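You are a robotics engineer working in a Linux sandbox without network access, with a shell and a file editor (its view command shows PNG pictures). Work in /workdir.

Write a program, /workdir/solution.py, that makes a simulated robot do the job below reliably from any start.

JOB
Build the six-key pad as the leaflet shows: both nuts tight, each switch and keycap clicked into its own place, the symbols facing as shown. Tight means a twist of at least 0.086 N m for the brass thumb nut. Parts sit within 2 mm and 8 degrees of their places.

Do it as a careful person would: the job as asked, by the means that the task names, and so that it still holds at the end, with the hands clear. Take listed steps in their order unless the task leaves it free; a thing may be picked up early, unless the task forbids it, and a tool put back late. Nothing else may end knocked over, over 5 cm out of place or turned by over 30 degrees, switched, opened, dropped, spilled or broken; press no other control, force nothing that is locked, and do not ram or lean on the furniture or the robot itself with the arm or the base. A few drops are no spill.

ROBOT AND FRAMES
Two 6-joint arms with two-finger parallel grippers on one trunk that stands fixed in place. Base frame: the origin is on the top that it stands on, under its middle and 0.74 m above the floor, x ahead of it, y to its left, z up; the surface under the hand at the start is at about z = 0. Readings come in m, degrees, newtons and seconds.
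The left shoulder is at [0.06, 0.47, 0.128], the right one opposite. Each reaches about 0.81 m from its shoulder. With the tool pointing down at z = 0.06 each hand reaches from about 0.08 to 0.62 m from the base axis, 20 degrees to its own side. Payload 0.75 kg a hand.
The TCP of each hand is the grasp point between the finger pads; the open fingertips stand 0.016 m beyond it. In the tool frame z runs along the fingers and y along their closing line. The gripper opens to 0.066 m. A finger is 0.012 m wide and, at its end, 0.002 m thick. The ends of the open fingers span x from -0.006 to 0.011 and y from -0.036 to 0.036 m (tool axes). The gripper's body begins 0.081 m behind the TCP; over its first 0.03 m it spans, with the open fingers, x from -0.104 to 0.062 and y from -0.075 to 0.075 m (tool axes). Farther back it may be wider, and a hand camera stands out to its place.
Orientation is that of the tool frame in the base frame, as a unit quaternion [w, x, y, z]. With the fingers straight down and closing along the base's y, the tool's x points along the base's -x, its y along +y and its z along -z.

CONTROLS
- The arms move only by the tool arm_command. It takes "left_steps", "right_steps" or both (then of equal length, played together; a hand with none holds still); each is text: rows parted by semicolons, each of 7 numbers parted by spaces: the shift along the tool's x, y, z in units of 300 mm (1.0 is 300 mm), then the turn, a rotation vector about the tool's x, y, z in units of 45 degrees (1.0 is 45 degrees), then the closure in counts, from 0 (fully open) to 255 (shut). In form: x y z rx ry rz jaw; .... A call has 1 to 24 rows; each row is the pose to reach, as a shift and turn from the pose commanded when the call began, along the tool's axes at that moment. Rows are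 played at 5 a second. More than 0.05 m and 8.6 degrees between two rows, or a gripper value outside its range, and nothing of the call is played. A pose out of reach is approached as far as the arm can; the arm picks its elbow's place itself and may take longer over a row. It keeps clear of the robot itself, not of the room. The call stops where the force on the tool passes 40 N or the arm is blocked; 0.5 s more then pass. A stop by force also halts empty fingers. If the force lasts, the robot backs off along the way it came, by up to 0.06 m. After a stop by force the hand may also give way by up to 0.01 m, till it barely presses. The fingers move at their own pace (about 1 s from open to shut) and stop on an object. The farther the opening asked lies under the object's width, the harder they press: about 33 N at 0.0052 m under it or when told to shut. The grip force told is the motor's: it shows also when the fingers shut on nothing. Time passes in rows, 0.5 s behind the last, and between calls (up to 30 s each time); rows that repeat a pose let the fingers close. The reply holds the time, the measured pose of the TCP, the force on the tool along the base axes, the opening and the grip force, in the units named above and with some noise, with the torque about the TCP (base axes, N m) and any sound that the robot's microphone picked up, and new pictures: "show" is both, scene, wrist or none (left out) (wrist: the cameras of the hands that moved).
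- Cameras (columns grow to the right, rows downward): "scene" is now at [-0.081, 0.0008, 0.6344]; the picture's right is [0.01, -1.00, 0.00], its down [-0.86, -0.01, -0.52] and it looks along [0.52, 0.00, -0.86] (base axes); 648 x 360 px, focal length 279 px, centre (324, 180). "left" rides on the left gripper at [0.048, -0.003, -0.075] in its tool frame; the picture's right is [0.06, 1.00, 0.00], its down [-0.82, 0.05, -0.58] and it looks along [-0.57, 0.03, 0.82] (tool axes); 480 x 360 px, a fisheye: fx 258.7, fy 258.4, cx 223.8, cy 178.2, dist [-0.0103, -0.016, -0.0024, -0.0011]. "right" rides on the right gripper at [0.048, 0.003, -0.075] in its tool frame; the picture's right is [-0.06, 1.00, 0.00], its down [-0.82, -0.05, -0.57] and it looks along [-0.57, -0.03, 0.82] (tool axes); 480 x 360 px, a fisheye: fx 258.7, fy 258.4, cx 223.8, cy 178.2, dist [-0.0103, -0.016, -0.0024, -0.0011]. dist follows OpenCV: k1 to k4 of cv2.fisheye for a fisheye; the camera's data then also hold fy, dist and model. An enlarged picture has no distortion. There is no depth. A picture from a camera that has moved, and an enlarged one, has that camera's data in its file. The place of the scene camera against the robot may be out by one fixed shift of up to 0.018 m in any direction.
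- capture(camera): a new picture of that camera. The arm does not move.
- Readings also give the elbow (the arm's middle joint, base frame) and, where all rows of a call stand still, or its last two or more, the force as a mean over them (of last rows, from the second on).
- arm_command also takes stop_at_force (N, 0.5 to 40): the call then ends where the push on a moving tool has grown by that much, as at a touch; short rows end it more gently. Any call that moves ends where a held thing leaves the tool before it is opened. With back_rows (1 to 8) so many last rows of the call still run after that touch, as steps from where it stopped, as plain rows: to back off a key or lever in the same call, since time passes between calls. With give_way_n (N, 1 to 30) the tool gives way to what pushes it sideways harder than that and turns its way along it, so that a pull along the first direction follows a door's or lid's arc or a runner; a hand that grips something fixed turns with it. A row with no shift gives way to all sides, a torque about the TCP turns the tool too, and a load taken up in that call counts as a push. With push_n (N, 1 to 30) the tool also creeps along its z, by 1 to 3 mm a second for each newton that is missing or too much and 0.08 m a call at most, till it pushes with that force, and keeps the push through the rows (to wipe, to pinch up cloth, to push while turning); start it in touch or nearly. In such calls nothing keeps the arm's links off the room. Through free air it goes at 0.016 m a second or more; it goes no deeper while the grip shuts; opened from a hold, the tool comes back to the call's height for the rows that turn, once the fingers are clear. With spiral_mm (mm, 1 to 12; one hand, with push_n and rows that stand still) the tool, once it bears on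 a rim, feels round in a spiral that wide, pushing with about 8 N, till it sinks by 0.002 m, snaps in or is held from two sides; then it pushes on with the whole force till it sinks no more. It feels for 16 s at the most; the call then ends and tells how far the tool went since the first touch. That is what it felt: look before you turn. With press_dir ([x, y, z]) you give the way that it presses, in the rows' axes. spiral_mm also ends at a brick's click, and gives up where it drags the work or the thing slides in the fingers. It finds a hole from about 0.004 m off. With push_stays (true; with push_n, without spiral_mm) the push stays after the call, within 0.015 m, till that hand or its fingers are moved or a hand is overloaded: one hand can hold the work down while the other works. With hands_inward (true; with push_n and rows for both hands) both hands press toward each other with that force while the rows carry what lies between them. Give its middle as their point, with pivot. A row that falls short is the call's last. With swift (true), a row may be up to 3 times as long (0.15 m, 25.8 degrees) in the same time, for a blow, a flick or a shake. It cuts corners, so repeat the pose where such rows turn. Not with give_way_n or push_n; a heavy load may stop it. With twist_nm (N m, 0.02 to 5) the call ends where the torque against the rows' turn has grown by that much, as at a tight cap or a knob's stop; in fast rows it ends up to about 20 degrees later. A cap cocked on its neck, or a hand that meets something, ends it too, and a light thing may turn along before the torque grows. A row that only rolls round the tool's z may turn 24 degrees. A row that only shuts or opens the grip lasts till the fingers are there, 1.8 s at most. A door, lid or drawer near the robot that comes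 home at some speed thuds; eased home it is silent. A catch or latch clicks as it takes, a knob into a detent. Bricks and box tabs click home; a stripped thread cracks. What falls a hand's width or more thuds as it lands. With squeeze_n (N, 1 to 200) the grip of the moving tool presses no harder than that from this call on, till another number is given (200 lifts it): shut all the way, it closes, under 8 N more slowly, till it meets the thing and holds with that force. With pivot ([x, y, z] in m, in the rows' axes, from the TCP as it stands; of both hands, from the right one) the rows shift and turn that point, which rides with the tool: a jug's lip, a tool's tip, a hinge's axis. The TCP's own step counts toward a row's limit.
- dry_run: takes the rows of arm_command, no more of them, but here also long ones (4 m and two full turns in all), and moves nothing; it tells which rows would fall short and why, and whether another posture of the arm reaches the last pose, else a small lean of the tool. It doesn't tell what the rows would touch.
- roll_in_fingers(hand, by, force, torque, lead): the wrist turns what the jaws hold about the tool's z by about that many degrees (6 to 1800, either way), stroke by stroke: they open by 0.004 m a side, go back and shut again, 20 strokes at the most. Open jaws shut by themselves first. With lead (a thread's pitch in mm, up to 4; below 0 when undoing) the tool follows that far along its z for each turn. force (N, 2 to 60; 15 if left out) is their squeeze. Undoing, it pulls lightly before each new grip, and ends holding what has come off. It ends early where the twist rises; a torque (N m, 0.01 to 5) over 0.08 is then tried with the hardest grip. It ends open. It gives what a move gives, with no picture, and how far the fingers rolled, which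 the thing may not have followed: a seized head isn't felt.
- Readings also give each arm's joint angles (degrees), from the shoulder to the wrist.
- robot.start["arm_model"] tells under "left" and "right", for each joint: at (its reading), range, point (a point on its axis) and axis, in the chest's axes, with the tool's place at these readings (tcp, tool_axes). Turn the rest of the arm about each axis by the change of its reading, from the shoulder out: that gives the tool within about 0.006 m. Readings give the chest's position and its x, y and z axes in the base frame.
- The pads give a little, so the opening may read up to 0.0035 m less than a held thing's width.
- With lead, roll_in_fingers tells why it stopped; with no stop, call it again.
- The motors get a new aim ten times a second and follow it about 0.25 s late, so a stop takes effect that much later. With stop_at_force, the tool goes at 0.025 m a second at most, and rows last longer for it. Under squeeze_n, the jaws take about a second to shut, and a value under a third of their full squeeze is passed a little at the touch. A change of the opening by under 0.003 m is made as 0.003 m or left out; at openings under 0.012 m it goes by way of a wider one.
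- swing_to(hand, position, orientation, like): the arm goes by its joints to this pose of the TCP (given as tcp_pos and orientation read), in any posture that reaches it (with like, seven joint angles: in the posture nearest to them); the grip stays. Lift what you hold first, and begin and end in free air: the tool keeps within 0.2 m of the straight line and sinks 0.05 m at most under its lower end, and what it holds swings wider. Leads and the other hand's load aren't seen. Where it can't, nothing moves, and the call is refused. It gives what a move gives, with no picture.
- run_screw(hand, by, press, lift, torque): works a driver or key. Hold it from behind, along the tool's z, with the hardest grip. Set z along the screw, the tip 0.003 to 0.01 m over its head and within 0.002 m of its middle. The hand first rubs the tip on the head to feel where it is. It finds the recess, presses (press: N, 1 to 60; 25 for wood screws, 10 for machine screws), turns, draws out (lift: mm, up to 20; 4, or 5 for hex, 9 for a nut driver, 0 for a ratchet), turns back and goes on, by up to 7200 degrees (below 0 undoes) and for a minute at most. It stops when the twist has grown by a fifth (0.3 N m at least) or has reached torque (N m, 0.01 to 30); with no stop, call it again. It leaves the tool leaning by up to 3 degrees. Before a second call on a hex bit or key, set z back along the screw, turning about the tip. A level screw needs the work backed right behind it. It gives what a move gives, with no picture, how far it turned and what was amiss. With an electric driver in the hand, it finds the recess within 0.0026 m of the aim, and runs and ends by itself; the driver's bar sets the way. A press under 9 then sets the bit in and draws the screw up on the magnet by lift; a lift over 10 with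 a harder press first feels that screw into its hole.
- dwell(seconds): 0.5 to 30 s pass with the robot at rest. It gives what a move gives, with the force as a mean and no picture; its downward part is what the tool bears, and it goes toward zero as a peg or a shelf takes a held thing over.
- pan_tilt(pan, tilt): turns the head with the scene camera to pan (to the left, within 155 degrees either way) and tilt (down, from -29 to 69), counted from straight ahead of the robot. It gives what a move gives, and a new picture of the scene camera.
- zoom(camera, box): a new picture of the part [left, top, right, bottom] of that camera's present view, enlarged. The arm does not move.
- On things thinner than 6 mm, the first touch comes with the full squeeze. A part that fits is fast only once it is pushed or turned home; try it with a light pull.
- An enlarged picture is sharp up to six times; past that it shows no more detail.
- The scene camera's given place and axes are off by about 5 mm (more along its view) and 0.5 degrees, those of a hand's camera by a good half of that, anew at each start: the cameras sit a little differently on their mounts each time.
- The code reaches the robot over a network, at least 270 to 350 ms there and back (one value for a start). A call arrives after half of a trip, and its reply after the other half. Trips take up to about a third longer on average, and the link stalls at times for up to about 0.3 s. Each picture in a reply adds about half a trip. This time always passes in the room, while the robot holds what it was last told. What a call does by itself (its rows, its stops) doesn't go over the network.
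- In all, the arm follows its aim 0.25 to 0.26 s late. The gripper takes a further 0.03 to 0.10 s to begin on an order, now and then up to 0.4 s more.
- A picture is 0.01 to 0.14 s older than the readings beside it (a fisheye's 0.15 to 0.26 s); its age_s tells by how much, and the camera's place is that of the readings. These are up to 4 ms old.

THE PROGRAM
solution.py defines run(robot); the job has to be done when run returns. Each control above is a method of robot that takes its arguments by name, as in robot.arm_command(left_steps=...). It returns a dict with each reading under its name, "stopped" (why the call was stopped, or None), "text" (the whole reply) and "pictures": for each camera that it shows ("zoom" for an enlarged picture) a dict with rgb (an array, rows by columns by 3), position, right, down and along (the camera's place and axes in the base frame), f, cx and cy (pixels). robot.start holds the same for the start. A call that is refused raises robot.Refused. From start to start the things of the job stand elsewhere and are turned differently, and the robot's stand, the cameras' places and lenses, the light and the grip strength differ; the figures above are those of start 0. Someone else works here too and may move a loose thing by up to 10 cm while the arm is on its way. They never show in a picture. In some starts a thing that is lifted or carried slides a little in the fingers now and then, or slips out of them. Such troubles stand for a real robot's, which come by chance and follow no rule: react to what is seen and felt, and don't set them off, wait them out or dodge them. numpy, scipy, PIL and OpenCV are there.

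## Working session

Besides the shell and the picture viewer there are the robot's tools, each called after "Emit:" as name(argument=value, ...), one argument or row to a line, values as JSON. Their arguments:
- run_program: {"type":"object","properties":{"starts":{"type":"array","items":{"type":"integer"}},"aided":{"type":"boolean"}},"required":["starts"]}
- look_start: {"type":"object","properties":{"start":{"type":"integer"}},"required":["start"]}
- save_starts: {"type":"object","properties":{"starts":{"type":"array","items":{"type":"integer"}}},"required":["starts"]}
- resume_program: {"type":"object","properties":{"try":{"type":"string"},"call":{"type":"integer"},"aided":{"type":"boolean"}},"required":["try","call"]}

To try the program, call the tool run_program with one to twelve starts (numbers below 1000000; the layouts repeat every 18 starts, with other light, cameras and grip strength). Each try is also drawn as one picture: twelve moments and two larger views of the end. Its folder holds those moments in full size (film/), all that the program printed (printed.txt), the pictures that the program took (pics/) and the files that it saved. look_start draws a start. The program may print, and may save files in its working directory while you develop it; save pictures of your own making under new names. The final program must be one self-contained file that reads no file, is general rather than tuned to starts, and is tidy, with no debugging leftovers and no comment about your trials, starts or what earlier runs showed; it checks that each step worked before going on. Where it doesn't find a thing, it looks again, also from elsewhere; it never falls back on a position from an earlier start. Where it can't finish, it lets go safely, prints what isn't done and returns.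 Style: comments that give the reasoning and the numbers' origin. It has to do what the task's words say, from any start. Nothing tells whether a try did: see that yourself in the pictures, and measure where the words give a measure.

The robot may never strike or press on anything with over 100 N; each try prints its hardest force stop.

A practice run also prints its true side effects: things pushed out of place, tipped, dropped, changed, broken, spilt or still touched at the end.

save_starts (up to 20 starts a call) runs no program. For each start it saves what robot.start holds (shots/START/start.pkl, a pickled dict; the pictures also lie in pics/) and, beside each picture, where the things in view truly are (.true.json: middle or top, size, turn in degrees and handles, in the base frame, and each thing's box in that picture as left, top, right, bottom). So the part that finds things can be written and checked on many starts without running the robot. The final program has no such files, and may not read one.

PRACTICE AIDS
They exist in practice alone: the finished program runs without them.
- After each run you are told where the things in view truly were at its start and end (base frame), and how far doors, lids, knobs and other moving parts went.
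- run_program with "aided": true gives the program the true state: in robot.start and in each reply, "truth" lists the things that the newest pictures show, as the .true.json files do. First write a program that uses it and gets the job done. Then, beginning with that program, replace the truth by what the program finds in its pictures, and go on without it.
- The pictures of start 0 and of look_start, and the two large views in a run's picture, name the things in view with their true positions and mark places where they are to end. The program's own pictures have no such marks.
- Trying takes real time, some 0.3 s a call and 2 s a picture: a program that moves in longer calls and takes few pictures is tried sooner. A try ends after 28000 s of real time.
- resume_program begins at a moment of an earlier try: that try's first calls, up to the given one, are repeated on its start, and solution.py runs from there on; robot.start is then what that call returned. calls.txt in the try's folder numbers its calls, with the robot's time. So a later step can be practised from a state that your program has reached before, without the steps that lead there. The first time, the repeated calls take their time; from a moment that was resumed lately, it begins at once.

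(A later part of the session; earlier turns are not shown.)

```bash
cd /workdir; cat src/e_things.py src/i_sight.py
```

```text
from d_arm import *


# ---------------------------------------------------------------- the things of the job

class Trouble(Exception):
    """A step did not work out; the text says what was seen or felt."""


class Thing:
    """Something on the table. `pose` is where it was last seen, and None while it is missing.

    A part has a `seat` in the pad's frame, and looks the same at so many `turns` about its z.
    """

    def __init__(self, name, shape, seat=None, turns=1):
        self.name, self.shape, self.seat, self.turns = name, shape, seat, turns
        self.pose, self.mounted = None, False
        self.fast = False       # it has clicked in, or has been screwed tight
        self.pushes = 0         # how often it has been pushed with all force and has not clicked
        self.bad_grasps, self.bad_leads = [], []    # tool poses that failed; poses that a close look did not bear out

    def lying(self, x, y, yaw, tilted=0.0, level=0.0):
        T = shift(x, y) @ turn("z", yaw) @ turn("y", tilted)
        return shift(z=level - apply(T, self.shape.corners)[:, 2].min()) @ T

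    def settled(self, T):
        """The pose that it tips into when it is let go at pose T on the bare table."""
        rest = min(self.rests, key=lambda rest: abs(rest - tilt(T)))
        R = rotation(unit(np.cross((0, 0, 1), T[:3, 2])) * (rest - tilt(T)) * DEG) @ T[:3, :3]
        T = pose(R, apply(T, self.middle) - R @ self.middle)
        return shift(z=-apply(T, self.shape.corners)[:, 2].min()) @ T

    def like(self, T, other):
        """Of the poses that look the same as T, the one nearest to the other."""
        R = T[:3, :3].T @ other[:3, :3]
        yaw = bearing((R[0, 0] + R[1, 1], R[1, 0] - R[0, 1]))
        return T @ turn("z", yaw - wrap(yaw, 360 / self.turns))

    def facings(self, T):
        """The poses that only a symbol tells from T."""
        return [T]

    def standing(self, pad):
        """How far a part is beside its seat and above it, where that is worst."""
        seat = pad @ self.seat
        moved = apply(inverse(seat) @ self.like(self.pose, seat), self.marks) - self.marks
        return np.linalg.norm(moved[:, :2], axis=1).max(), moved[:, 2].max()

    def sits(self, pad, under, within=1.8 * MM):
        aside, height = self.standing(pad)
        return aside < within and -2 * MM < height < under

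    def by_seat(self, pad):
        """Whether it was last seen on its seat or just over it."""
        return self.pose is not None and distance(self.pose, pad @ self.seat) < self.entry + 4 * MM


# For each kind of part: its `width` (mm) between the jaws, their `squeeze` (N), and the tilts at
# which it can lie (`rests`). Heights count from its seat: it meets its stud, hole or stem at `entry`
# and is lowered freely to `landing`; under `caught` it has gone in, and under `home` it is all the way.

class Board(Thing):
    """The fingertips may pinch it at `places` (x, y, the jaws' turn, width) and at `depths` (mm)."""

    width, squeeze, rests, home = 32.0, 25, (0.0,), 2.6 * MM      # the nuts draw it down the rest of the way
    middle, marks = (0, 0, 0), rect(150, 16, 0) * MM

    def __init__(self, name, shape, bottom, turns, places, depths):
        super().__init__(name, shape, shift(z=bottom * MM), turns)
        self.entry = (STUD_TOP - bottom) * MM
        self.landing, self.caught = self.entry - 5 * MM, self.entry - 2.5 * MM
        self.places, self.depths = places, depths
        # The plate looks the same end for end, yet takes switches only one way round. So it is
        # followed from how the kit is laid out, with the boards' fronts toward the robot.
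        self.heading = turn("z", -90)


class Piece(Thing):
    """A nut, switch or keycap. `paint` holds points of its faces that bear its colour.

    To seat it, the fingertips reach down to its height `tips`; else they pinch it at its `middle`.
    """

    marks = rect(10, 10, 0) * MM

    def __init__(self, name, shape, seat, turns, colour):
        super().__init__(name, shape, seat, turns)
        self.colour = np.array(colour, float)

    def guesses(self, point, level, tilts):
        """Poses on a level at these tilts, turned every way, with the middle over a point."""
        poses = []
        for tilted in tilts:
            for yaw in range(0, 360 if tilted % 180 else self.repeat, 15):
                T = self.lying(0, 0, yaw, tilted, level)
                poses.append(shift(*(point - apply(T, self.middle))[:2]) @ T)
        return poses


class Nut(Piece):
    width, squeeze, rests, repeat = 18.0, 30, (0.0, 90.0, 180.0), 1
    entry, landing, caught, home = np.array([STUD_TOP - PLATE_TOP, 3.8, 5.0, 0.8]) * MM
    middle, tips, blank = (0, 0, 7.5 * MM), 4 * MM, nut_shape()
    paint = np.r_[ring(6, NUT_HEIGHT, n=12), ring(9, 8, n=12)] * MM


class Switch(Piece):
    width, squeeze, rests, repeat = 15.0, 25, (101.0, 32.0, 138.0), 90
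    entry, landing, caught, home = np.array([4.9, 4.0, 2.3, 1.1]) * MM
    middle, tips, blank = (0, 0, 0.6 * MM), 2.5 * MM, switch_shape()
    paint = np.array([apply(turn("z", a), (7.02, y, 3.9)) for a in range(0, 360, 90) for y in range(-4, 5, 2)]) * MM


class Cap(Piece):
    width, squeeze, rests, repeat = 17.5, 25, (0.0, 96.5, 180.0), 90
    entry, landing, caught, home = np.array([STEM_TOP - HOUSING_TOP, 1.5, 2.5, 1.5]) * MM
    middle, tips, blank = (0, 0, 5.5 * MM), 3 * MM, cap_shape()
    paint = np.r_[rect(12, 12, CAP_HEIGHT), ring(6.5, CAP_HEIGHT, n=4), ring(8.38, 5.5, n=4)] * MM
    face = np.array([(x, y, CAP_HEIGHT + 0.1) for x, y in product(np.linspace(-6, 6, 30), repeat=2)]) * MM

    def __init__(self, name, symbol, seat, turns, colour):
        super().__init__(name, cap_shape(symbol), seat, turns, colour)
        self.ink = np.array([any(cv2.pointPolygonTest(outline[:, :2].astype(np.float32), (x, y), False) > 0
                                 for outline in symbol) for x, y, _ in self.face / MM])

    def facings(self, T):
        return [T @ turn("z", yaw) for yaw in range(0, 360 // self.turns, 90)]


# Keys from left to right, as in the leaflet, with their colours where the table's grey is 100.
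SWITCHES = {"red": (104, 33, 31), "yellow": (114, 94, 28), "blue": (32, 51, 94),
            "brown": (67, 41, 31), "green": (31, 79, 47), "purple": (69, 40, 87)}
CAPS = {"white": (147, 141, 136), "teal": (27, 88, 86), "grey": (75, 76, 77),
        "orange": (137, 73, 30), "black": (27, 28, 27), "pink": (146, 98, 114)}
BRASS = (87, 61, 21)


def kit():
    """The parts in the order of the leaflet's steps, each with its seat in the pad's frame."""
    top = PLATE_TOP * MM
    # The board's tab, from x = -60 to -26, is in the jaws' way but can be pinched itself.
    across, tab = [(x, 0, 0, 32) for x in range(-56, 57, 14)], (-43, 27, 90, 34)
    parts = [Board("circuit board", board_shape(), SEAT_Z, 1, across[3:] + [tab], (-2, -1, 0)),
             Board("switch plate", plate_shape(), SEAT_Z + BOARD_THICK, 2, across, (1.2, 2.4))]
    parts += [Nut(side + " thumb nut", Nut.blank, shift(x * MM, 0, top), 360, BRASS)
              for side, x in zip(("left", "right"), STUD_X)]
    parts += [Switch(name + " switch", Switch.blank, shift(x * MM, 0, top), 4, colour)
              for (name, colour), x in zip(SWITCHES.items(), KEY_X)]
    parts += [Cap(name + " keycap", SYMBOLS[name], shift(x * MM, 0, top + HOUSING_TOP * MM),
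                  {"orange": 4, "black": 2, "pink": 4}.get(name, 1), colour)
              for (name, colour), x in zip(CAPS.items(), KEY_X)]
    return parts


def robot_shape(start):
    """The robot's parts that stand on the table: both arms' feet and the camera's mast."""
    s = Shape().solid(ring(52, 0, n=12), ring(52, 50, n=12)).solid(ring(42, 50, n=12), ring(42, 92, n=12))
    s.solid(ring(21, 92, n=12), ring(24, 400, -70, n=12))
    for side in ("left", "right"):
        x, y, _ = Chain(start, side).points[0] / MM
        s.solid(*(np.r_[rect(204, 90, z, x, y), rect(90, 204, z, x, y)] for z in (0, 20)))
        s.solid(ring(68, 20, x, y, 12), ring(68, 85, x, y, 12))
        s.solid(*(rect(140, 110, z, x - 150, y) for z in (0, 70)))
    return s


class Room:
    """All that is known of the table and the things on it."""

    def __init__(self, start):
        self.robot = Thing("robot", robot_shape(start))
        self.robot.pose = np.eye(4)
        self.leaflet, self.tray = Thing("leaflet", leaflet_shape()), Thing("tray", tray_shape(), turns=2)
        self.stands = [Thing("stand", stand_shape(), turns=2) for _ in range(2)]
        self.base, self.parts = Thing("base", base_shape()), kit()

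    def things(self, *but):
        for part in self.parts:
            if part.mounted and self.base.pose is not None:
                part.pose = self.base.pose @ part.seat
        everything = [self.robot, self.leaflet, self.tray, *self.stands, self.base, *self.parts]
        return [thing for thing in everything if thing.pose is not None and thing not in but]

    def pad(self, base=True, keys=True):
        """The base with what has been mounted on it, as one shape.

        The plate has about 1 mm of play on the studs, so a close look uses the base's edges or those of
        the plate's top and the keys. The layers between would give rows of like-looking edges.
        """
        shape = Shape()
        for part in self.parts:
            if part.mounted:
                shape.add(part.shape, part.seat, edges=keys and not isinstance(part, Nut))
        shape.edges = shape.edges[shape.edges[:, [2, 5]].min(1) > (PLATE_TOP - 0.1) * MM]
        return shape.add(self.base.shape, edges=base)

    def screen(self, point, radius, *but):
        """What may hide something within `radius` of a point."""
        screen = Shape()
        for thing in self.things(*but):
            if thing.shape.clearance(apply(inverse(thing.pose), [point]))[0] < radius + 0.04:
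                screen.add(thing.shape, thing.pose, edges=False)
        return screen

    def clearance(self, points, *but, limit=0.03):
        """How far each point stays from all things but the given ones, up to `limit`."""
        gaps = np.full(len(points), limit)
        for thing in self.things(*but):
            local = apply(inverse(thing.pose), points)
            corners = thing.shape.corners
            close = ((local > corners.min(0) - limit) & (local < corners.max(0) + limit)).all(1)
            if close.any():
                gaps[close] = np.minimum(gaps[close], thing.shape.clearance(local[close]))
        return gaps
from h_plan import *


# ---------------------------------------------------------------- looking closely with a hand's camera

# Shares of a model's edges that a picture confirms: right fits have 0.7 to 1, wrong ones up to 0.5.
GOOD, FAIR = 0.68, 0.52


def vantages(hand, point, turns, aims, margin):
    """For each turn of the hand (yaw, pitch, roll), a free pose from which its camera sees a point.

    Each aim is a distance, and how far ahead of the fingers' direction the point lies (as a sine).
    """
    for yaw, pitch, roll in turns:
        R = turn("z", bearing(point - hand.shoulder) + yaw) @ DOWN @ turn("y", pitch) @ turn("x", roll)
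        for span, ahead in aims:
            goal = shift(*point - apply(R, hand.camera[:3, 3] + span * unit(np.array([-ahead, 0, 0.9])))) @ R
            if hand.joints(goal) is not None and min(hand.clearance([goal], FULL_GAP)) > margin:
                yield goal
                break


def sight_landmark(hand, sightings):
    """Looks at the bare base from all round, and calibrates the arm by what it sees."""
    base, own = hand.room.base, 0
    turns = ((0, 0, 0), (-45, 10, -15), (-100, -10, 15), (-150, 0, 0), (0, -15, 0), (45, -15, 15), (100, 10, -15),
             (150, 0, 10), (20, 20, 0), (-20, 20, 20))
    aims = ((0.18, 0.42), (0.22, 0.42), (0.26, 0.3), (0.26, 0.6), (0.3, 0.8))
    for goal in vantages(hand, apply(base.pose, (0, 0, DECK_Z * MM)), turns, aims, 0.025):
        hand.travel(goal, 0.025)
        picture = hand.look(apply(base.pose, base.shape.corners), 0.03 if own < 3 else 0.015)
        # At first the hand may be off by 12 degrees and some centimetres.
        yaws, heights, reach = (range(-12, 13, 3), (-0.015, 0, 0.015), 0.04) if own < 3 else ((-3, 0, 3), (0,), 0.015)
        guesses = [shift(z=z) @ swivel(base.pose, yaw) for yaw in yaws for z in heights]
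        fit = search_closely(picture, base.shape, guesses, reach, 2.5 * MM, near(0.03, 10),
                             hand.screen(base.pose[:3, 3], 0.1, base), 5)
        if fit.share > FAIR:
            own += 1
            sightings.append(Sighting(hand, hand.q, base, picture, fit))
            calibrate(sightings)
        if own == 8:
            break
    if own < 2:
        raise Trouble(f"the {hand.side} camera does not find the base")


def best_fit(picture, shape, stages, screen):
    """Searches in stages, each of guesses, reach and prior, till a fit is good. None if none is fair."""
    best = None
    for guesses, reach, prior in stages:
        fit = search_closely(picture, shape, guesses, reach, max(0.45 * MM, shape.radius / 80), prior, screen,
                             min(3 + len(guesses) // 8, 16))
        if best is None or fit.share > min(best.share + 0.08, GOOD):
            best = fit
        if best.share > GOOD:
            break
    return best if best.share > FAIR and best.count > 25 else None


def symbol_match(picture, cap, T, screen):
    """How well the shades on a cap's top follow its symbol: over 0.9 for the right facing, else under 0.65."""
    points, eye = apply(T, cap.face), picture.pose[:3, 3]
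    seen = picture.inside(picture.project(points)) & ~screen.hides(points, eye)
    if seen.mean() < 0.6 or unit(eye - points[0]) @ T[:3, 2] < 0.2:
        return 0.0
    shade, ink = picture.smooth[pixels_of(picture, points[seen])].mean(1), cap.ink[seen]
    return abs(unit(shade - shade.mean()) @ unit(ink - ink.mean()))


def find_part(picture, part, known, stages, screen):
    """A part's pose, or None. Where no symbol tells how it is turned, it is taken to be about as `known`."""
    fit = best_fit(picture, part.shape, [([facing for T in guesses for facing in part.facings(T)], reach, prior)
                                         for guesses, reach, prior in stages], screen)
    if fit is None:
        return None
    facings = sorted((part.like(T, known) for T in part.facings(fit.pose)), key=partial(angle, known))
    return max(facings, key=lambda T: max(0.75, symbol_match(picture, part, T, screen))) if facings[1:] else facings[0]


def sight_loose(hand, part, reach):
    """Finds a part that lies within `reach` of where it was, though maybe on another side."""
    T = part.pose
    picture = hand.look(apply(T, part.shape.corners), reach + 2 * MM)
    if isinstance(part, Board):
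        stages = [([shift(z=z * MM) @ swivel(T, yaw) @ turn("x", roll) for z in (-4, 0, 4) for yaw in yaws for roll in rolls],
                   reach, near(5 * MM, 5)) for yaws, rolls in (((-2, 0, 2), (0,)), (range(-8, 9, 2), (-12, 0, 12)))]
    else:
        middle, level = apply(T, part.middle), max(0.0, apply(T, part.shape.corners)[:, 2].min())
        stages = [([swivel(T, yaw) for yaw in (-7, 0, 7)], reach, resting(1.5 * MM, 2)),
                  (part.guesses(middle, level, part.rests), reach + 4 * MM, resting(2 * MM, 3)),
                  (part.guesses(middle, level, range(0, 180, 15)), reach + 4 * MM, near(6 * MM, 15))]
    found = find_part(picture, part, T, stages, hand.screen(T[:3, 3], part.shape.radius, part))
    others = [other.pose for other in hand.room.things(part) if isinstance(other, Piece) and type(other) is type(part)]
    if (found is None or apply(found, part.shape.corners)[:, 2].min() < -4 * MM
            or any(distance(found, other) < 6 * MM for other in others)):
        if isinstance(part, Piece):
            part.pose = None
            part.bad_leads.append(T)
        raise Trouble("it is not where it was last seen")
    part.pose = found


def sight_held(hand):
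    """Finds how the held part sits in the fingers: it can slide, tip about the closing line, or square up."""
    part, T = hand.held, hand.pose @ hand.grasp
    picture = hand.look(apply(T, part.shape.corners), 6 * MM)
    step = 3 if isinstance(part, Board) else 6

    def tipped(axis, steps):
        return [hand.pose @ shift(z=-2 * MM) @ turn(axis, step * i) @ shift(z=2 * MM) @ hand.grasp
                for i in range(-steps, steps + 1)]

    stages = [(tipped("y", 1), 3 * MM, near(3 * MM, 8)),
              (tipped("y", 12) + tipped("x", 7) + tipped("z", 7), 8 * MM, near(5 * MM, 12))]
    found = find_part(picture, part, T, stages, hand.screen(T[:3, 3], part.shape.radius, part))
    if found is None:
        raise Trouble("it does not show between the fingers")
    part.pose, hand.grasp = found, inverse(hand.pose) @ found


def pad_screen(hand):
    room = hand.room
    return hand.screen(room.base.pose[:3, 3], 0.12, room.base, *(part for part in room.parts if part.mounted))


def sight_whole(hand):
    """Looks for a pad that may have moved by some centimetres, in a view that takes in its ends."""
    base = hand.room.base
    guesses = [shift(x, y) @ swivel(base.pose, yaw)
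               for x, y in product((-0.02, 0, 0.02), repeat=2) for yaw in range(-24, 25, 4)]
    fit = search(hand.look_wide(), hand.room.pad(), guesses, 0.012, 1.5 * MM, resting(MM, 0.3), pad_screen(hand), 6)
    if fit.share > GOOD:
        base.pose = flat(fit.pose)


def sight_pad(hand, part):
    """The pad's pose as it shows around a part's seat; the base slides at a touch."""
    room, plated = hand.room, hand.room.parts[1].mounted
    for again in (False, True):
        seat = room.base.pose @ part.seat
        picture = hand.look(apply(seat, part.shape.corners), 35 * MM)
        fit = best_fit(picture, room.pad(base=not plated), [([room.base.pose], 3 * MM, resting(MM, 0.3))], pad_screen(hand))
        # All keys look alike from close by, so after a larger shift this might be the next one.
        if fit is not None and (again or fit.share > 0.8 * plated and distance(fit.pose @ part.seat, seat) < 2.5 * MM):
            break
        if again:
            raise Trouble("the pad does not show around its seat")
        sight_whole(hand)
    if plated and isinstance(part, Nut):        # its stud belongs to the base
        play = near(np.array([0.6, 0.6, 0.05]) * MM, (0.03, 0.03, 0.4))
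        fit = refine(picture, room.pad(keys=False), fit.pose, partial(play, fit.pose), (6, 4, 3, 2), pad_screen(hand))
    room.base.pose = flat(fit.pose)
    return fit.pose


def sight_layers(hand):
    """The move that would bring the plate's holes over those of the circuit board under it."""
    (board, plate), rings = hand.room.parts[:2], rings_shape(KEY_X)
    under = sight_pad(hand, plate) @ board.seat
    picture = hand.look(apply(under, rings.edges[:, :3]), 6 * MM)
    play = near(np.array([3, 3, 0.02]) * MM, (0.02, 0.02, 1))
    fit = best_fit(picture, rings, [([swivel(under, yaw) for yaw in (-0.6, 0, 0.6)], 3.5 * MM, play)],
                   hand.screen(under[:3, 3], 0.06, hand.room.base, board))
    if fit is None:
        raise Trouble("the circuit board does not show through the plate")
    return fit.pose @ inverse(under)


def sight_both(hand):
    """Finds the held part and the pad from one place, so that the camera's errors cancel."""
    sight_held(hand)
    return sight_pad(hand, hand.held)


def sight_seated(hand, part):
    """Finds a part on or just over its seat, and returns the pad's pose as seen from the same place."""
    part.mounted, part.pose = False, hand.room.base.pose @ part.seat
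    pad = sight_pad(hand, part)
    guesses = [shift(z=z) @ pad @ part.seat for z in np.linspace(0, part.entry, 3)]
    picture = hand.look(apply(guesses[1], part.shape.corners), 8 * MM)
    found = find_part(picture, part, guesses[0], [(guesses[:1], 2 * MM, near(2 * MM, 3)), (guesses, 5 * MM, near(4 * MM, 8))],
                      hand.screen(part.pose[:3, 3], part.shape.radius, part))
    if found is None:
        raise Trouble("it does not show at its seat")
    part.pose = found
    return pad
```

```bash
cd /workdir; cat src/f_survey.py
```

```text
from e_things import *


# ---------------------------------------------------------------- finding things on the table

TABLE = (-0.08, 0.64), (-0.52, 0.52)    # the part of the table that the arms can reach (x, y)


def top_view(whole, tiles=(), grain=0.7 * MM):
    """Redraws pictures taken from one place as if that camera had looked straight down."""
    eye = whole.pose[:3, 3]
    xs, ys = (np.arange(high - grain / 2, low, -grain) for low, high in TABLE)
    ground = np.stack(np.broadcast_arrays(xs[:, None], ys, 0.0), -1).reshape(-1, 3)
    rgb = np.zeros((len(xs), len(ys), 3), np.float32)
    for picture in (whole, *tiles):
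        pixels = picture.project(ground).astype(np.float32)
        seen = picture.inside(pixels, 2).reshape(rgb.shape[:2])
        layer = cv2.remap(picture.rgb, pixels.reshape(*seen.shape, 2), None, cv2.INTER_LINEAR,
                          borderMode=cv2.BORDER_REPLICATE)
        if picture is whole:
            rgb[:] = first = layer
            blind = ~seen
        elif seen.any():
            # Each enlarged picture has an exposure of its own.
            rgb[seen] = layer[seen] * (first[seen].mean(0) / (layer[seen].mean(0) + 1e-3))
    view = Picture(dict(rgb=rgb.clip(0, 255).astype(np.uint8), position=eye, right=(0, -1, 0), down=(-1, 0, 0),
                        along=(0, 0, -1), f=eye[2] / grain, cx=(TABLE[1][1] - eye[1]) / grain,
                        cy=(TABLE[0][1] - eye[0]) / grain))
    view.blind = blind.astype(np.uint8)
    return view


def cover(view, things, margin=2):
    """Which pixels of a top view show one of the things or nothing, or lie within `margin` of those."""
    mask = view.blind.copy()
    for thing in things:
        for corners in thing.shape.hulls:
            points = apply(thing.pose, corners)
            points[:, 2] = points[:, 2].clip(None, view.pose[2, 3] - 0.03)
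            cv2.fillConvexPoly(mask, cv2.convexHull(view.project(points).round().astype(np.int32)), 1)
    return cv2.dilate(mask, np.ones((2 * margin + 1,) * 2, np.uint8))


def table_colour(view, things):
    """The bare table's colour at each pixel: the median over 12 cm, large things left out."""
    rgb = view.rgb.copy()
    taken = cover(view, things, 6) > 0
    rgb[taken] = np.median(rgb[~taken][::17], axis=0)
    small = cv2.medianBlur(cv2.resize(rgb, None, fx=1 / 8, fy=1 / 8, interpolation=cv2.INTER_AREA), 21)
    return cv2.resize(small, rgb.shape[1::-1]).astype(np.float32) + 1


def find_large(view, thing, shape, taken, prior, level=0.0, rolls=(0,), pitches=(0,)):
    """The best fit of a large thing anywhere in a top view, but on the things already `taken`."""
    middle = shift(*np.mean(TABLE, axis=1), level)
    grain = view.grain(middle[:3, 3])
    # With steps of 4 degrees, the ends of these things are off by 3 mm at the most.
    edges = EdgeMap(view, 3 * MM / grain, 0.45 / grain, cover(view, taken))
    found = [(*edges.slide(shape, middle @ turn("z", yaw) @ turn("x", roll)), roll)
             for yaw in range(0, 360 // thing.turns, 4) for roll in rolls[::2]]
    places = []
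    for _, T, roll in sorted(found, key=lambda found: -found[0]):
        T = T @ turn("x", -roll)
        if len(places) < 4 and all(distance(T, other) > 0.02 or angle(T, other) > 15 for other in places):
            places.append(T)
    return max((search(view.around(T[:3, 3], shape.radius + 0.05), shape,
                       [swivel(T, yaw) @ turn("y", pitch) @ turn("x", roll)
                        for yaw in range(-6, 7, 2) for roll in rolls for pitch in pitches],
                       0.025, 1.2 * MM, prior) for T in places), key=lambda fit: fit.share)


def find_stand(view, stand, room):
    """Boards hide most of a stand's edges, so it is found as a dark patch of its size."""
    shade = (view.smooth / table_colour(view, room.things())).mean(2)
    dark = np.clip(0.62 - shade, -0.15, 0.15) * (1 - cover(view, room.things())) * (1 - cover(view, [room.robot], 35))
    dark = cv2.resize(dark.astype(np.float32), None, fx=1 / 3, fy=1 / 3, interpolation=cv2.INTER_AREA)
    best = 0.0, None
    for yaw in range(0, 180, 3):
        patch = np.zeros((91, 91), np.float32)
        for extra, value in ((8, -1), (0, 1)):
            corners = apply(turn("z", yaw), rect(131 + extra, 54 + extra, 0) * MM)
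            cv2.fillConvexPoly(patch, np.round(45 - corners[:, 1::-1] / 3 / view.grain((0, 0, 0))).astype(np.int32), value)
        _, merit, _, pixel = cv2.minMaxLoc(cv2.filter2D(dark, -1, patch, borderType=cv2.BORDER_CONSTANT))
        if merit > best[0]:
            best = merit, stand.lying(*view.on_level(np.multiply(pixel, 3) + 1, 4 * MM)[0, :2], yaw)
    if best[0] < 15:        # a quarter of a stand scores about 50
        return None
    T = best[1]
    return search(view.around(T[:3, 3], 0.12), stand.shape, [swivel(T, yaw) for yaw in range(-4, 5, 2)], 8 * MM, MM,
                  resting(MM, 0.3), room.screen(T[:3, 3], 0.07)).pose


def unexplained(view, room):
    """The middles of the patches of edges that no known thing accounts for, strongest first."""
    root = 8 * np.sqrt(view.smooth + 8)
    slope = ((cv2.Sobel(root, -1, 1, 0) ** 2 + cv2.Sobel(root, -1, 0, 1) ** 2) / 64).sum(2)
    edges = slope ** 2 / (slope ** 2 + 12.0 ** 2)
    for thing in room.things(room.robot):
        for pixel in Outline(view, thing.shape, thing.pose, 2).pixels:
            cv2.circle(edges, pixel.round().astype(int).tolist(), 4, 0, -1)
    found = [part for part in room.things() if part in room.parts and not (part.mounted and isinstance(part, Board))]
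    edges *= 1 - cover(view, [room.robot, room.leaflet, *found], 3)
    density = cv2.GaussianBlur(edges, (0, 0), 6.5 * MM / view.grain((0, 0, 0)))
    while True:
        _, peak, _, pixel = cv2.minMaxLoc(density)
        if peak < 0.05:
            return
        yield pixel
        cv2.circle(density, pixel, round(0.02 / view.grain((0, 0, 0))), 0, -1)


def pixels_of(view, points):
    """The rows and the columns at which points show."""
    return tuple(np.clip(view.project(points), 0, (view.width - 1, view.height - 1)).round().astype(int).T[::-1])


def colour_seen(view, table, piece, T):
    hidden = piece.blank.hides(piece.paint, apply(inverse(T), view.pose[:3, 3]))
    at = pixels_of(view, apply(T, piece.paint[~hidden | hidden.all()]))
    return np.median(100 * view.smooth[at] / table[at], axis=0)


def colour_misfit(seen, own):
    """About 1 or less for a match, and over 1.5 for the nearest other colour. Shade spares the hue."""
    (light, chroma), (own_light, own_chroma) = ((c.mean(), c - c.mean()) for c in (seen + 1, own))
    vivid, own_vivid = np.linalg.norm(chroma) / light, np.linalg.norm(own_chroma) / own_light
    hue = np.arccos(np.clip(unit(chroma) @ unit(own_chroma), -1, 1)) / DEG * min(1, own_vivid / 0.3) ** 2
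    return float(np.linalg.norm([hue / 12, (vivid - own_vivid) / (0.12 + 0.3 * own_vivid),
                                 np.log(light / own_light) / 0.25]))


def find_pieces(view, room, pieces, tumbled):
    """Fits a nut, a switch and a cap to each patch, and shares the patches out by fit and colour.

    Pieces lie in their likeliest pose unless they may have `tumbled`; fallen onto something, they may lie anyhow.
    """
    table = table_colour(view, room.things())
    costs, poses, known = [], [], []
    for pixel in islice(unexplained(view, room), len(pieces) + 10):
        ray = np.concatenate([view.on_level(pixel, z * MM) for z in range(40, -1, -1)])
        level = max(ray[room.clearance(ray) < 0, 2], default=0.0)
        point = view.on_level(pixel, level + 7 * MM)[0]
        patch, screen, tried = view.around(point, 0.04), room.screen(point, 0.02), {}
        anyhow = tumbled and level > 4 * MM
        for piece in pieces:
            if type(piece) not in tried:
                tilts = piece.rests if tumbled else piece.rests[:1]
                guesses = [T for z in {0.0, level} for T in piece.guesses(point, z, tilts)]
                fit = search(patch, piece.blank, guesses, 12 * MM, 0.8 * MM, resting(MM, 1.5), screen)
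                if anyhow and fit.share < 0.8:
                    guesses = piece.guesses(point, level - 3 * MM, range(0, 180, 20))
                    fit = max(fit, search(patch, piece.blank, guesses, 12 * MM, 0.8 * MM, near(4 * MM, 10), screen, 6),
                              key=lambda found: found.share)
                twice = any(kind is type(piece) and distance(T, fit.pose) < 5 * MM for kind, T in known)
                known.append((type(piece), fit.pose))
                tried[type(piece)] = fit.pose, colour_seen(view, table, piece, fit.pose), 4 * (1 - fit.share + twice)
        found = [tried[type(piece)] for piece in pieces]
        costs.append([cost + colour_misfit(colour, piece.colour) + sum(distance(T, bad) < 8 * MM for bad in piece.bad_leads)
                      for piece, (T, colour, cost) in zip(pieces, found)])
        poses.append([T for T, _, _ in found])
    costs = np.reshape(costs, (-1, len(pieces))).clip(None, 3.5)
    for i, k in zip(*linear_sum_assignment(costs)):
        if costs[i, k] < 3.5:
            piece, T = pieces[k], poses[i][k]
            piece.pose = search_closely(view.around(T[:3, 3], 0.03), piece.shape, piece.facings(T), 3 * MM, 0.7 * MM,
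                                        resting(MM, 1.5), room.screen(T[:3, 3], 0.02), tries=4).pose


def find_again(view, room, thing):
    """The pose of a thing that a top view shows within a few millimetres of where it was, or None."""
    shape, own, reach, yaws = thing.shape, [], 5 * MM, (0,)
    if thing is room.base:
        # One key further along, the pad still fits fairly well, so the search has to reach the better place.
        shape, own, reach, yaws = room.pad(), [part for part in room.parts if part.mounted], 0.05, range(-8, 9, 2)
    point = thing.pose[:3, 3]
    patch = view.around(point, shape.radius + reach + 0.015)
    if min(patch.width, patch.height) < 20:
        return None
    prior = near(3 * MM, 3) if thing in room.parts else resting(0.5 * MM, 0.2)
    fit = search(patch, shape, [swivel(thing.pose, yaw) for yaw in yaws], reach, MM, prior,
                 room.screen(point, shape.radius, thing, *own))
    if isinstance(thing, Piece):
        colour = colour_seen(view, table_colour(view, room.things()), thing, fit.pose)
        if colour_misfit(colour, thing.colour) > 2:
            return None
    if fit.share < 0.55:
        return None
    return fit.pose if thing in room.parts else flat(fit.pose)


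def find_leaflet(view, room):
    guesses = [shift(0.48) @ turn("z", yaw) for yaw in range(-30, 31, 2)]
    room.leaflet.pose = search(view, room.leaflet.shape, guesses, 0.2, 3 * MM, resting(6 * MM, 0.5)).pose


def find_landmarks(view, room, head):
    """Finds the base and the tray, which tell the scene camera's height and tilt, and their sightings."""
    room.base.pose = room.tray.pose = None
    find_leaflet(view, room)
    sightings, stance = [], inverse(head.correction) @ view.pose
    for thing in (room.base, room.tray):
        fit = find_large(view, thing, thing.shape, room.things(), resting(10 * MM, 1))
        if fit.share > 0.55:
            thing.pose = fit.pose
            sightings.append(Sighting(head, stance, thing, view, fit))
    if room.base.pose is None:
        raise Trouble("the scene camera shows no base")
    calibrate(sightings)
    view.pose = head.viewpoint(stance)
    find_leaflet(view, room)
    return sightings


def find_flat(view, room, thing, shape):
    """The pose of the base or the tray, wherever on the table a top view shows it, or None."""
    taken = [other for other in room.things() if not other.mounted and other not in room.parts[2:]]
    fit = find_large(view, thing, shape, taken, resting(MM, 0.3))
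    return flat(fit.pose) if fit.share > 0.55 else None


def find_missing(view, room, tumbled):
    """Looks all over a top view for the things that have no pose."""
    for thing, shape in ((room.base, room.pad()), (room.tray, room.tray.shape)):
        if thing.pose is None:
            thing.pose = find_flat(view, room, thing, shape)
    for board, level in product(room.parts[1::-1], (8, PLATE_TOP)):
        if board.pose is None and not board.mounted:
            # Half off its stand, a board leans by up to 35 degrees across and 8 along. Dropped, it may lie on the pad.
            beneath = room.stands if level < DECK_Z else [room.base, room.parts[0], *room.stands]
            fit = find_large(view, board, board.shape, room.things(*beneath), resting(30 * MM, 15), level * MM,
                             (-30, -15, 0, 15, 30), (-6, 0, 6))
            printed = cover(view, [room.leaflet])[pixels_of(view, fit.pose[None, :3, 3])].any()
            board.pose = board.like(fit.pose, board.heading) if fit.share > 0.65 and not printed else None
    for stand in room.stands:
        if stand.pose is None:
            stand.pose = find_stand(view, stand, room)
    pieces = [piece for piece in room.parts[2:] if piece.pose is None and not piece.mounted]
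    if pieces:
        find_pieces(view, room, pieces, tumbled)


# ---------------------------------------------------------------- calibration

class Sighting:
    """A fit of a landmark (a thing that lies flat on the table) by a camera that stood at `stance`."""

    def __init__(self, camera, stance, landmark, picture, fit):
        self.camera, self.stance, self.landmark = camera, stance, landmark
        self.view = inverse(picture.pose) @ fit.pose
        self.root = 3 * np.linalg.cholesky(fit.information + np.eye(6)).T

    def misfit(self, T):
        return self.root @ to_vector(inverse(self.camera.viewpoint(self.stance) @ self.view) @ T)


def calibrate(sightings):
    """Finds the errors of the cameras and arms, and the landmarks' places, that best fit all sightings.

    Returns each sighting's misfit in standard deviations.
    """
    cameras, marks = (list(dict.fromkeys(getattr(s, name) for s in sightings)) for name in ("camera", "landmark"))
    starts = [flat(mark.pose) for mark in marks]
    ends = np.cumsum([len(camera.ERRORS) for camera in cameras])

    def misfits(x):
        *errors, places = np.split(x, ends)
        for camera, sizes in zip(cameras, errors):
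            camera.set_errors(sizes * camera.ERRORS)
        for mark, T, (dx, dy, yaw) in zip(marks, starts, places.reshape(-1, 3)):
            mark.pose = shift(dx * 0.1, dy * 0.1) @ swivel(T, yaw * 10)
        return np.array([s.misfit(s.landmark.pose) for s in sightings])

    x, weights = np.zeros(ends[-1] + 3 * len(marks)), np.ones((len(sightings), 1))
    for _ in range(6):
        now, unity = misfits(x), np.eye(len(x))
        J = np.stack([((misfits(x + step * 1e-5) - now) * weights).ravel() / 1e-5 for step in unity], 1)
        x = x - np.linalg.solve(J.T @ J + unity, J.T @ (now * weights).ravel() + x)
        sizes = np.sqrt((misfits(x) ** 2).mean(1))
        weights = 1 / np.sqrt(1 + (sizes[:, None] / 2) ** 2)
    return sizes


class Head:
    """The scene camera. It is turned once and then stays, so that one correction holds for it."""

    ERRORS = np.r_[[10 * MM] * 3, [0.5 * DEG] * 3]

    def __init__(self, robot):
        self.robot, self.correction, self.centre = robot, np.eye(4), np.eye(4)

    def set_errors(self, x):
        self.correction = self.centre @ from_vector(x) @ inverse(self.centre)

    def viewpoint(self, given):
        return self.correction @ given

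    def view(self):
        """A top view of the table, from enlarged pictures that each hold about 0.45 by 0.25 m."""
        whole = Picture(self.robot.capture(camera="scene")["pictures"]["scene"])
        self.centre = shift(*whole.pose[:3, 3])
        size, tile = np.array([whole.width, whole.height]), np.array([176, 98])
        pixels = whole.project([(x, y, 0) for x in (-0.05, 0.56) for y in (-0.48, 0.48)])
        low, high = pixels.min(0).clip(0, size), pixels.max(0).clip(0, size)
        us, vs = (np.linspace(a, b - t, int(np.ceil((b - a) / (t - 4)))) for a, b, t in zip(low, high, tile))
        tiles = [Picture(self.robot.zoom(camera="scene", box=[u, v, u + tile[0], v + tile[1]])["pictures"]["zoom"])
                 for v in vs for u in us]
        for picture in (whole, *tiles):
            picture.pose = self.viewpoint(picture.pose)
        return top_view(whole, tiles)
```

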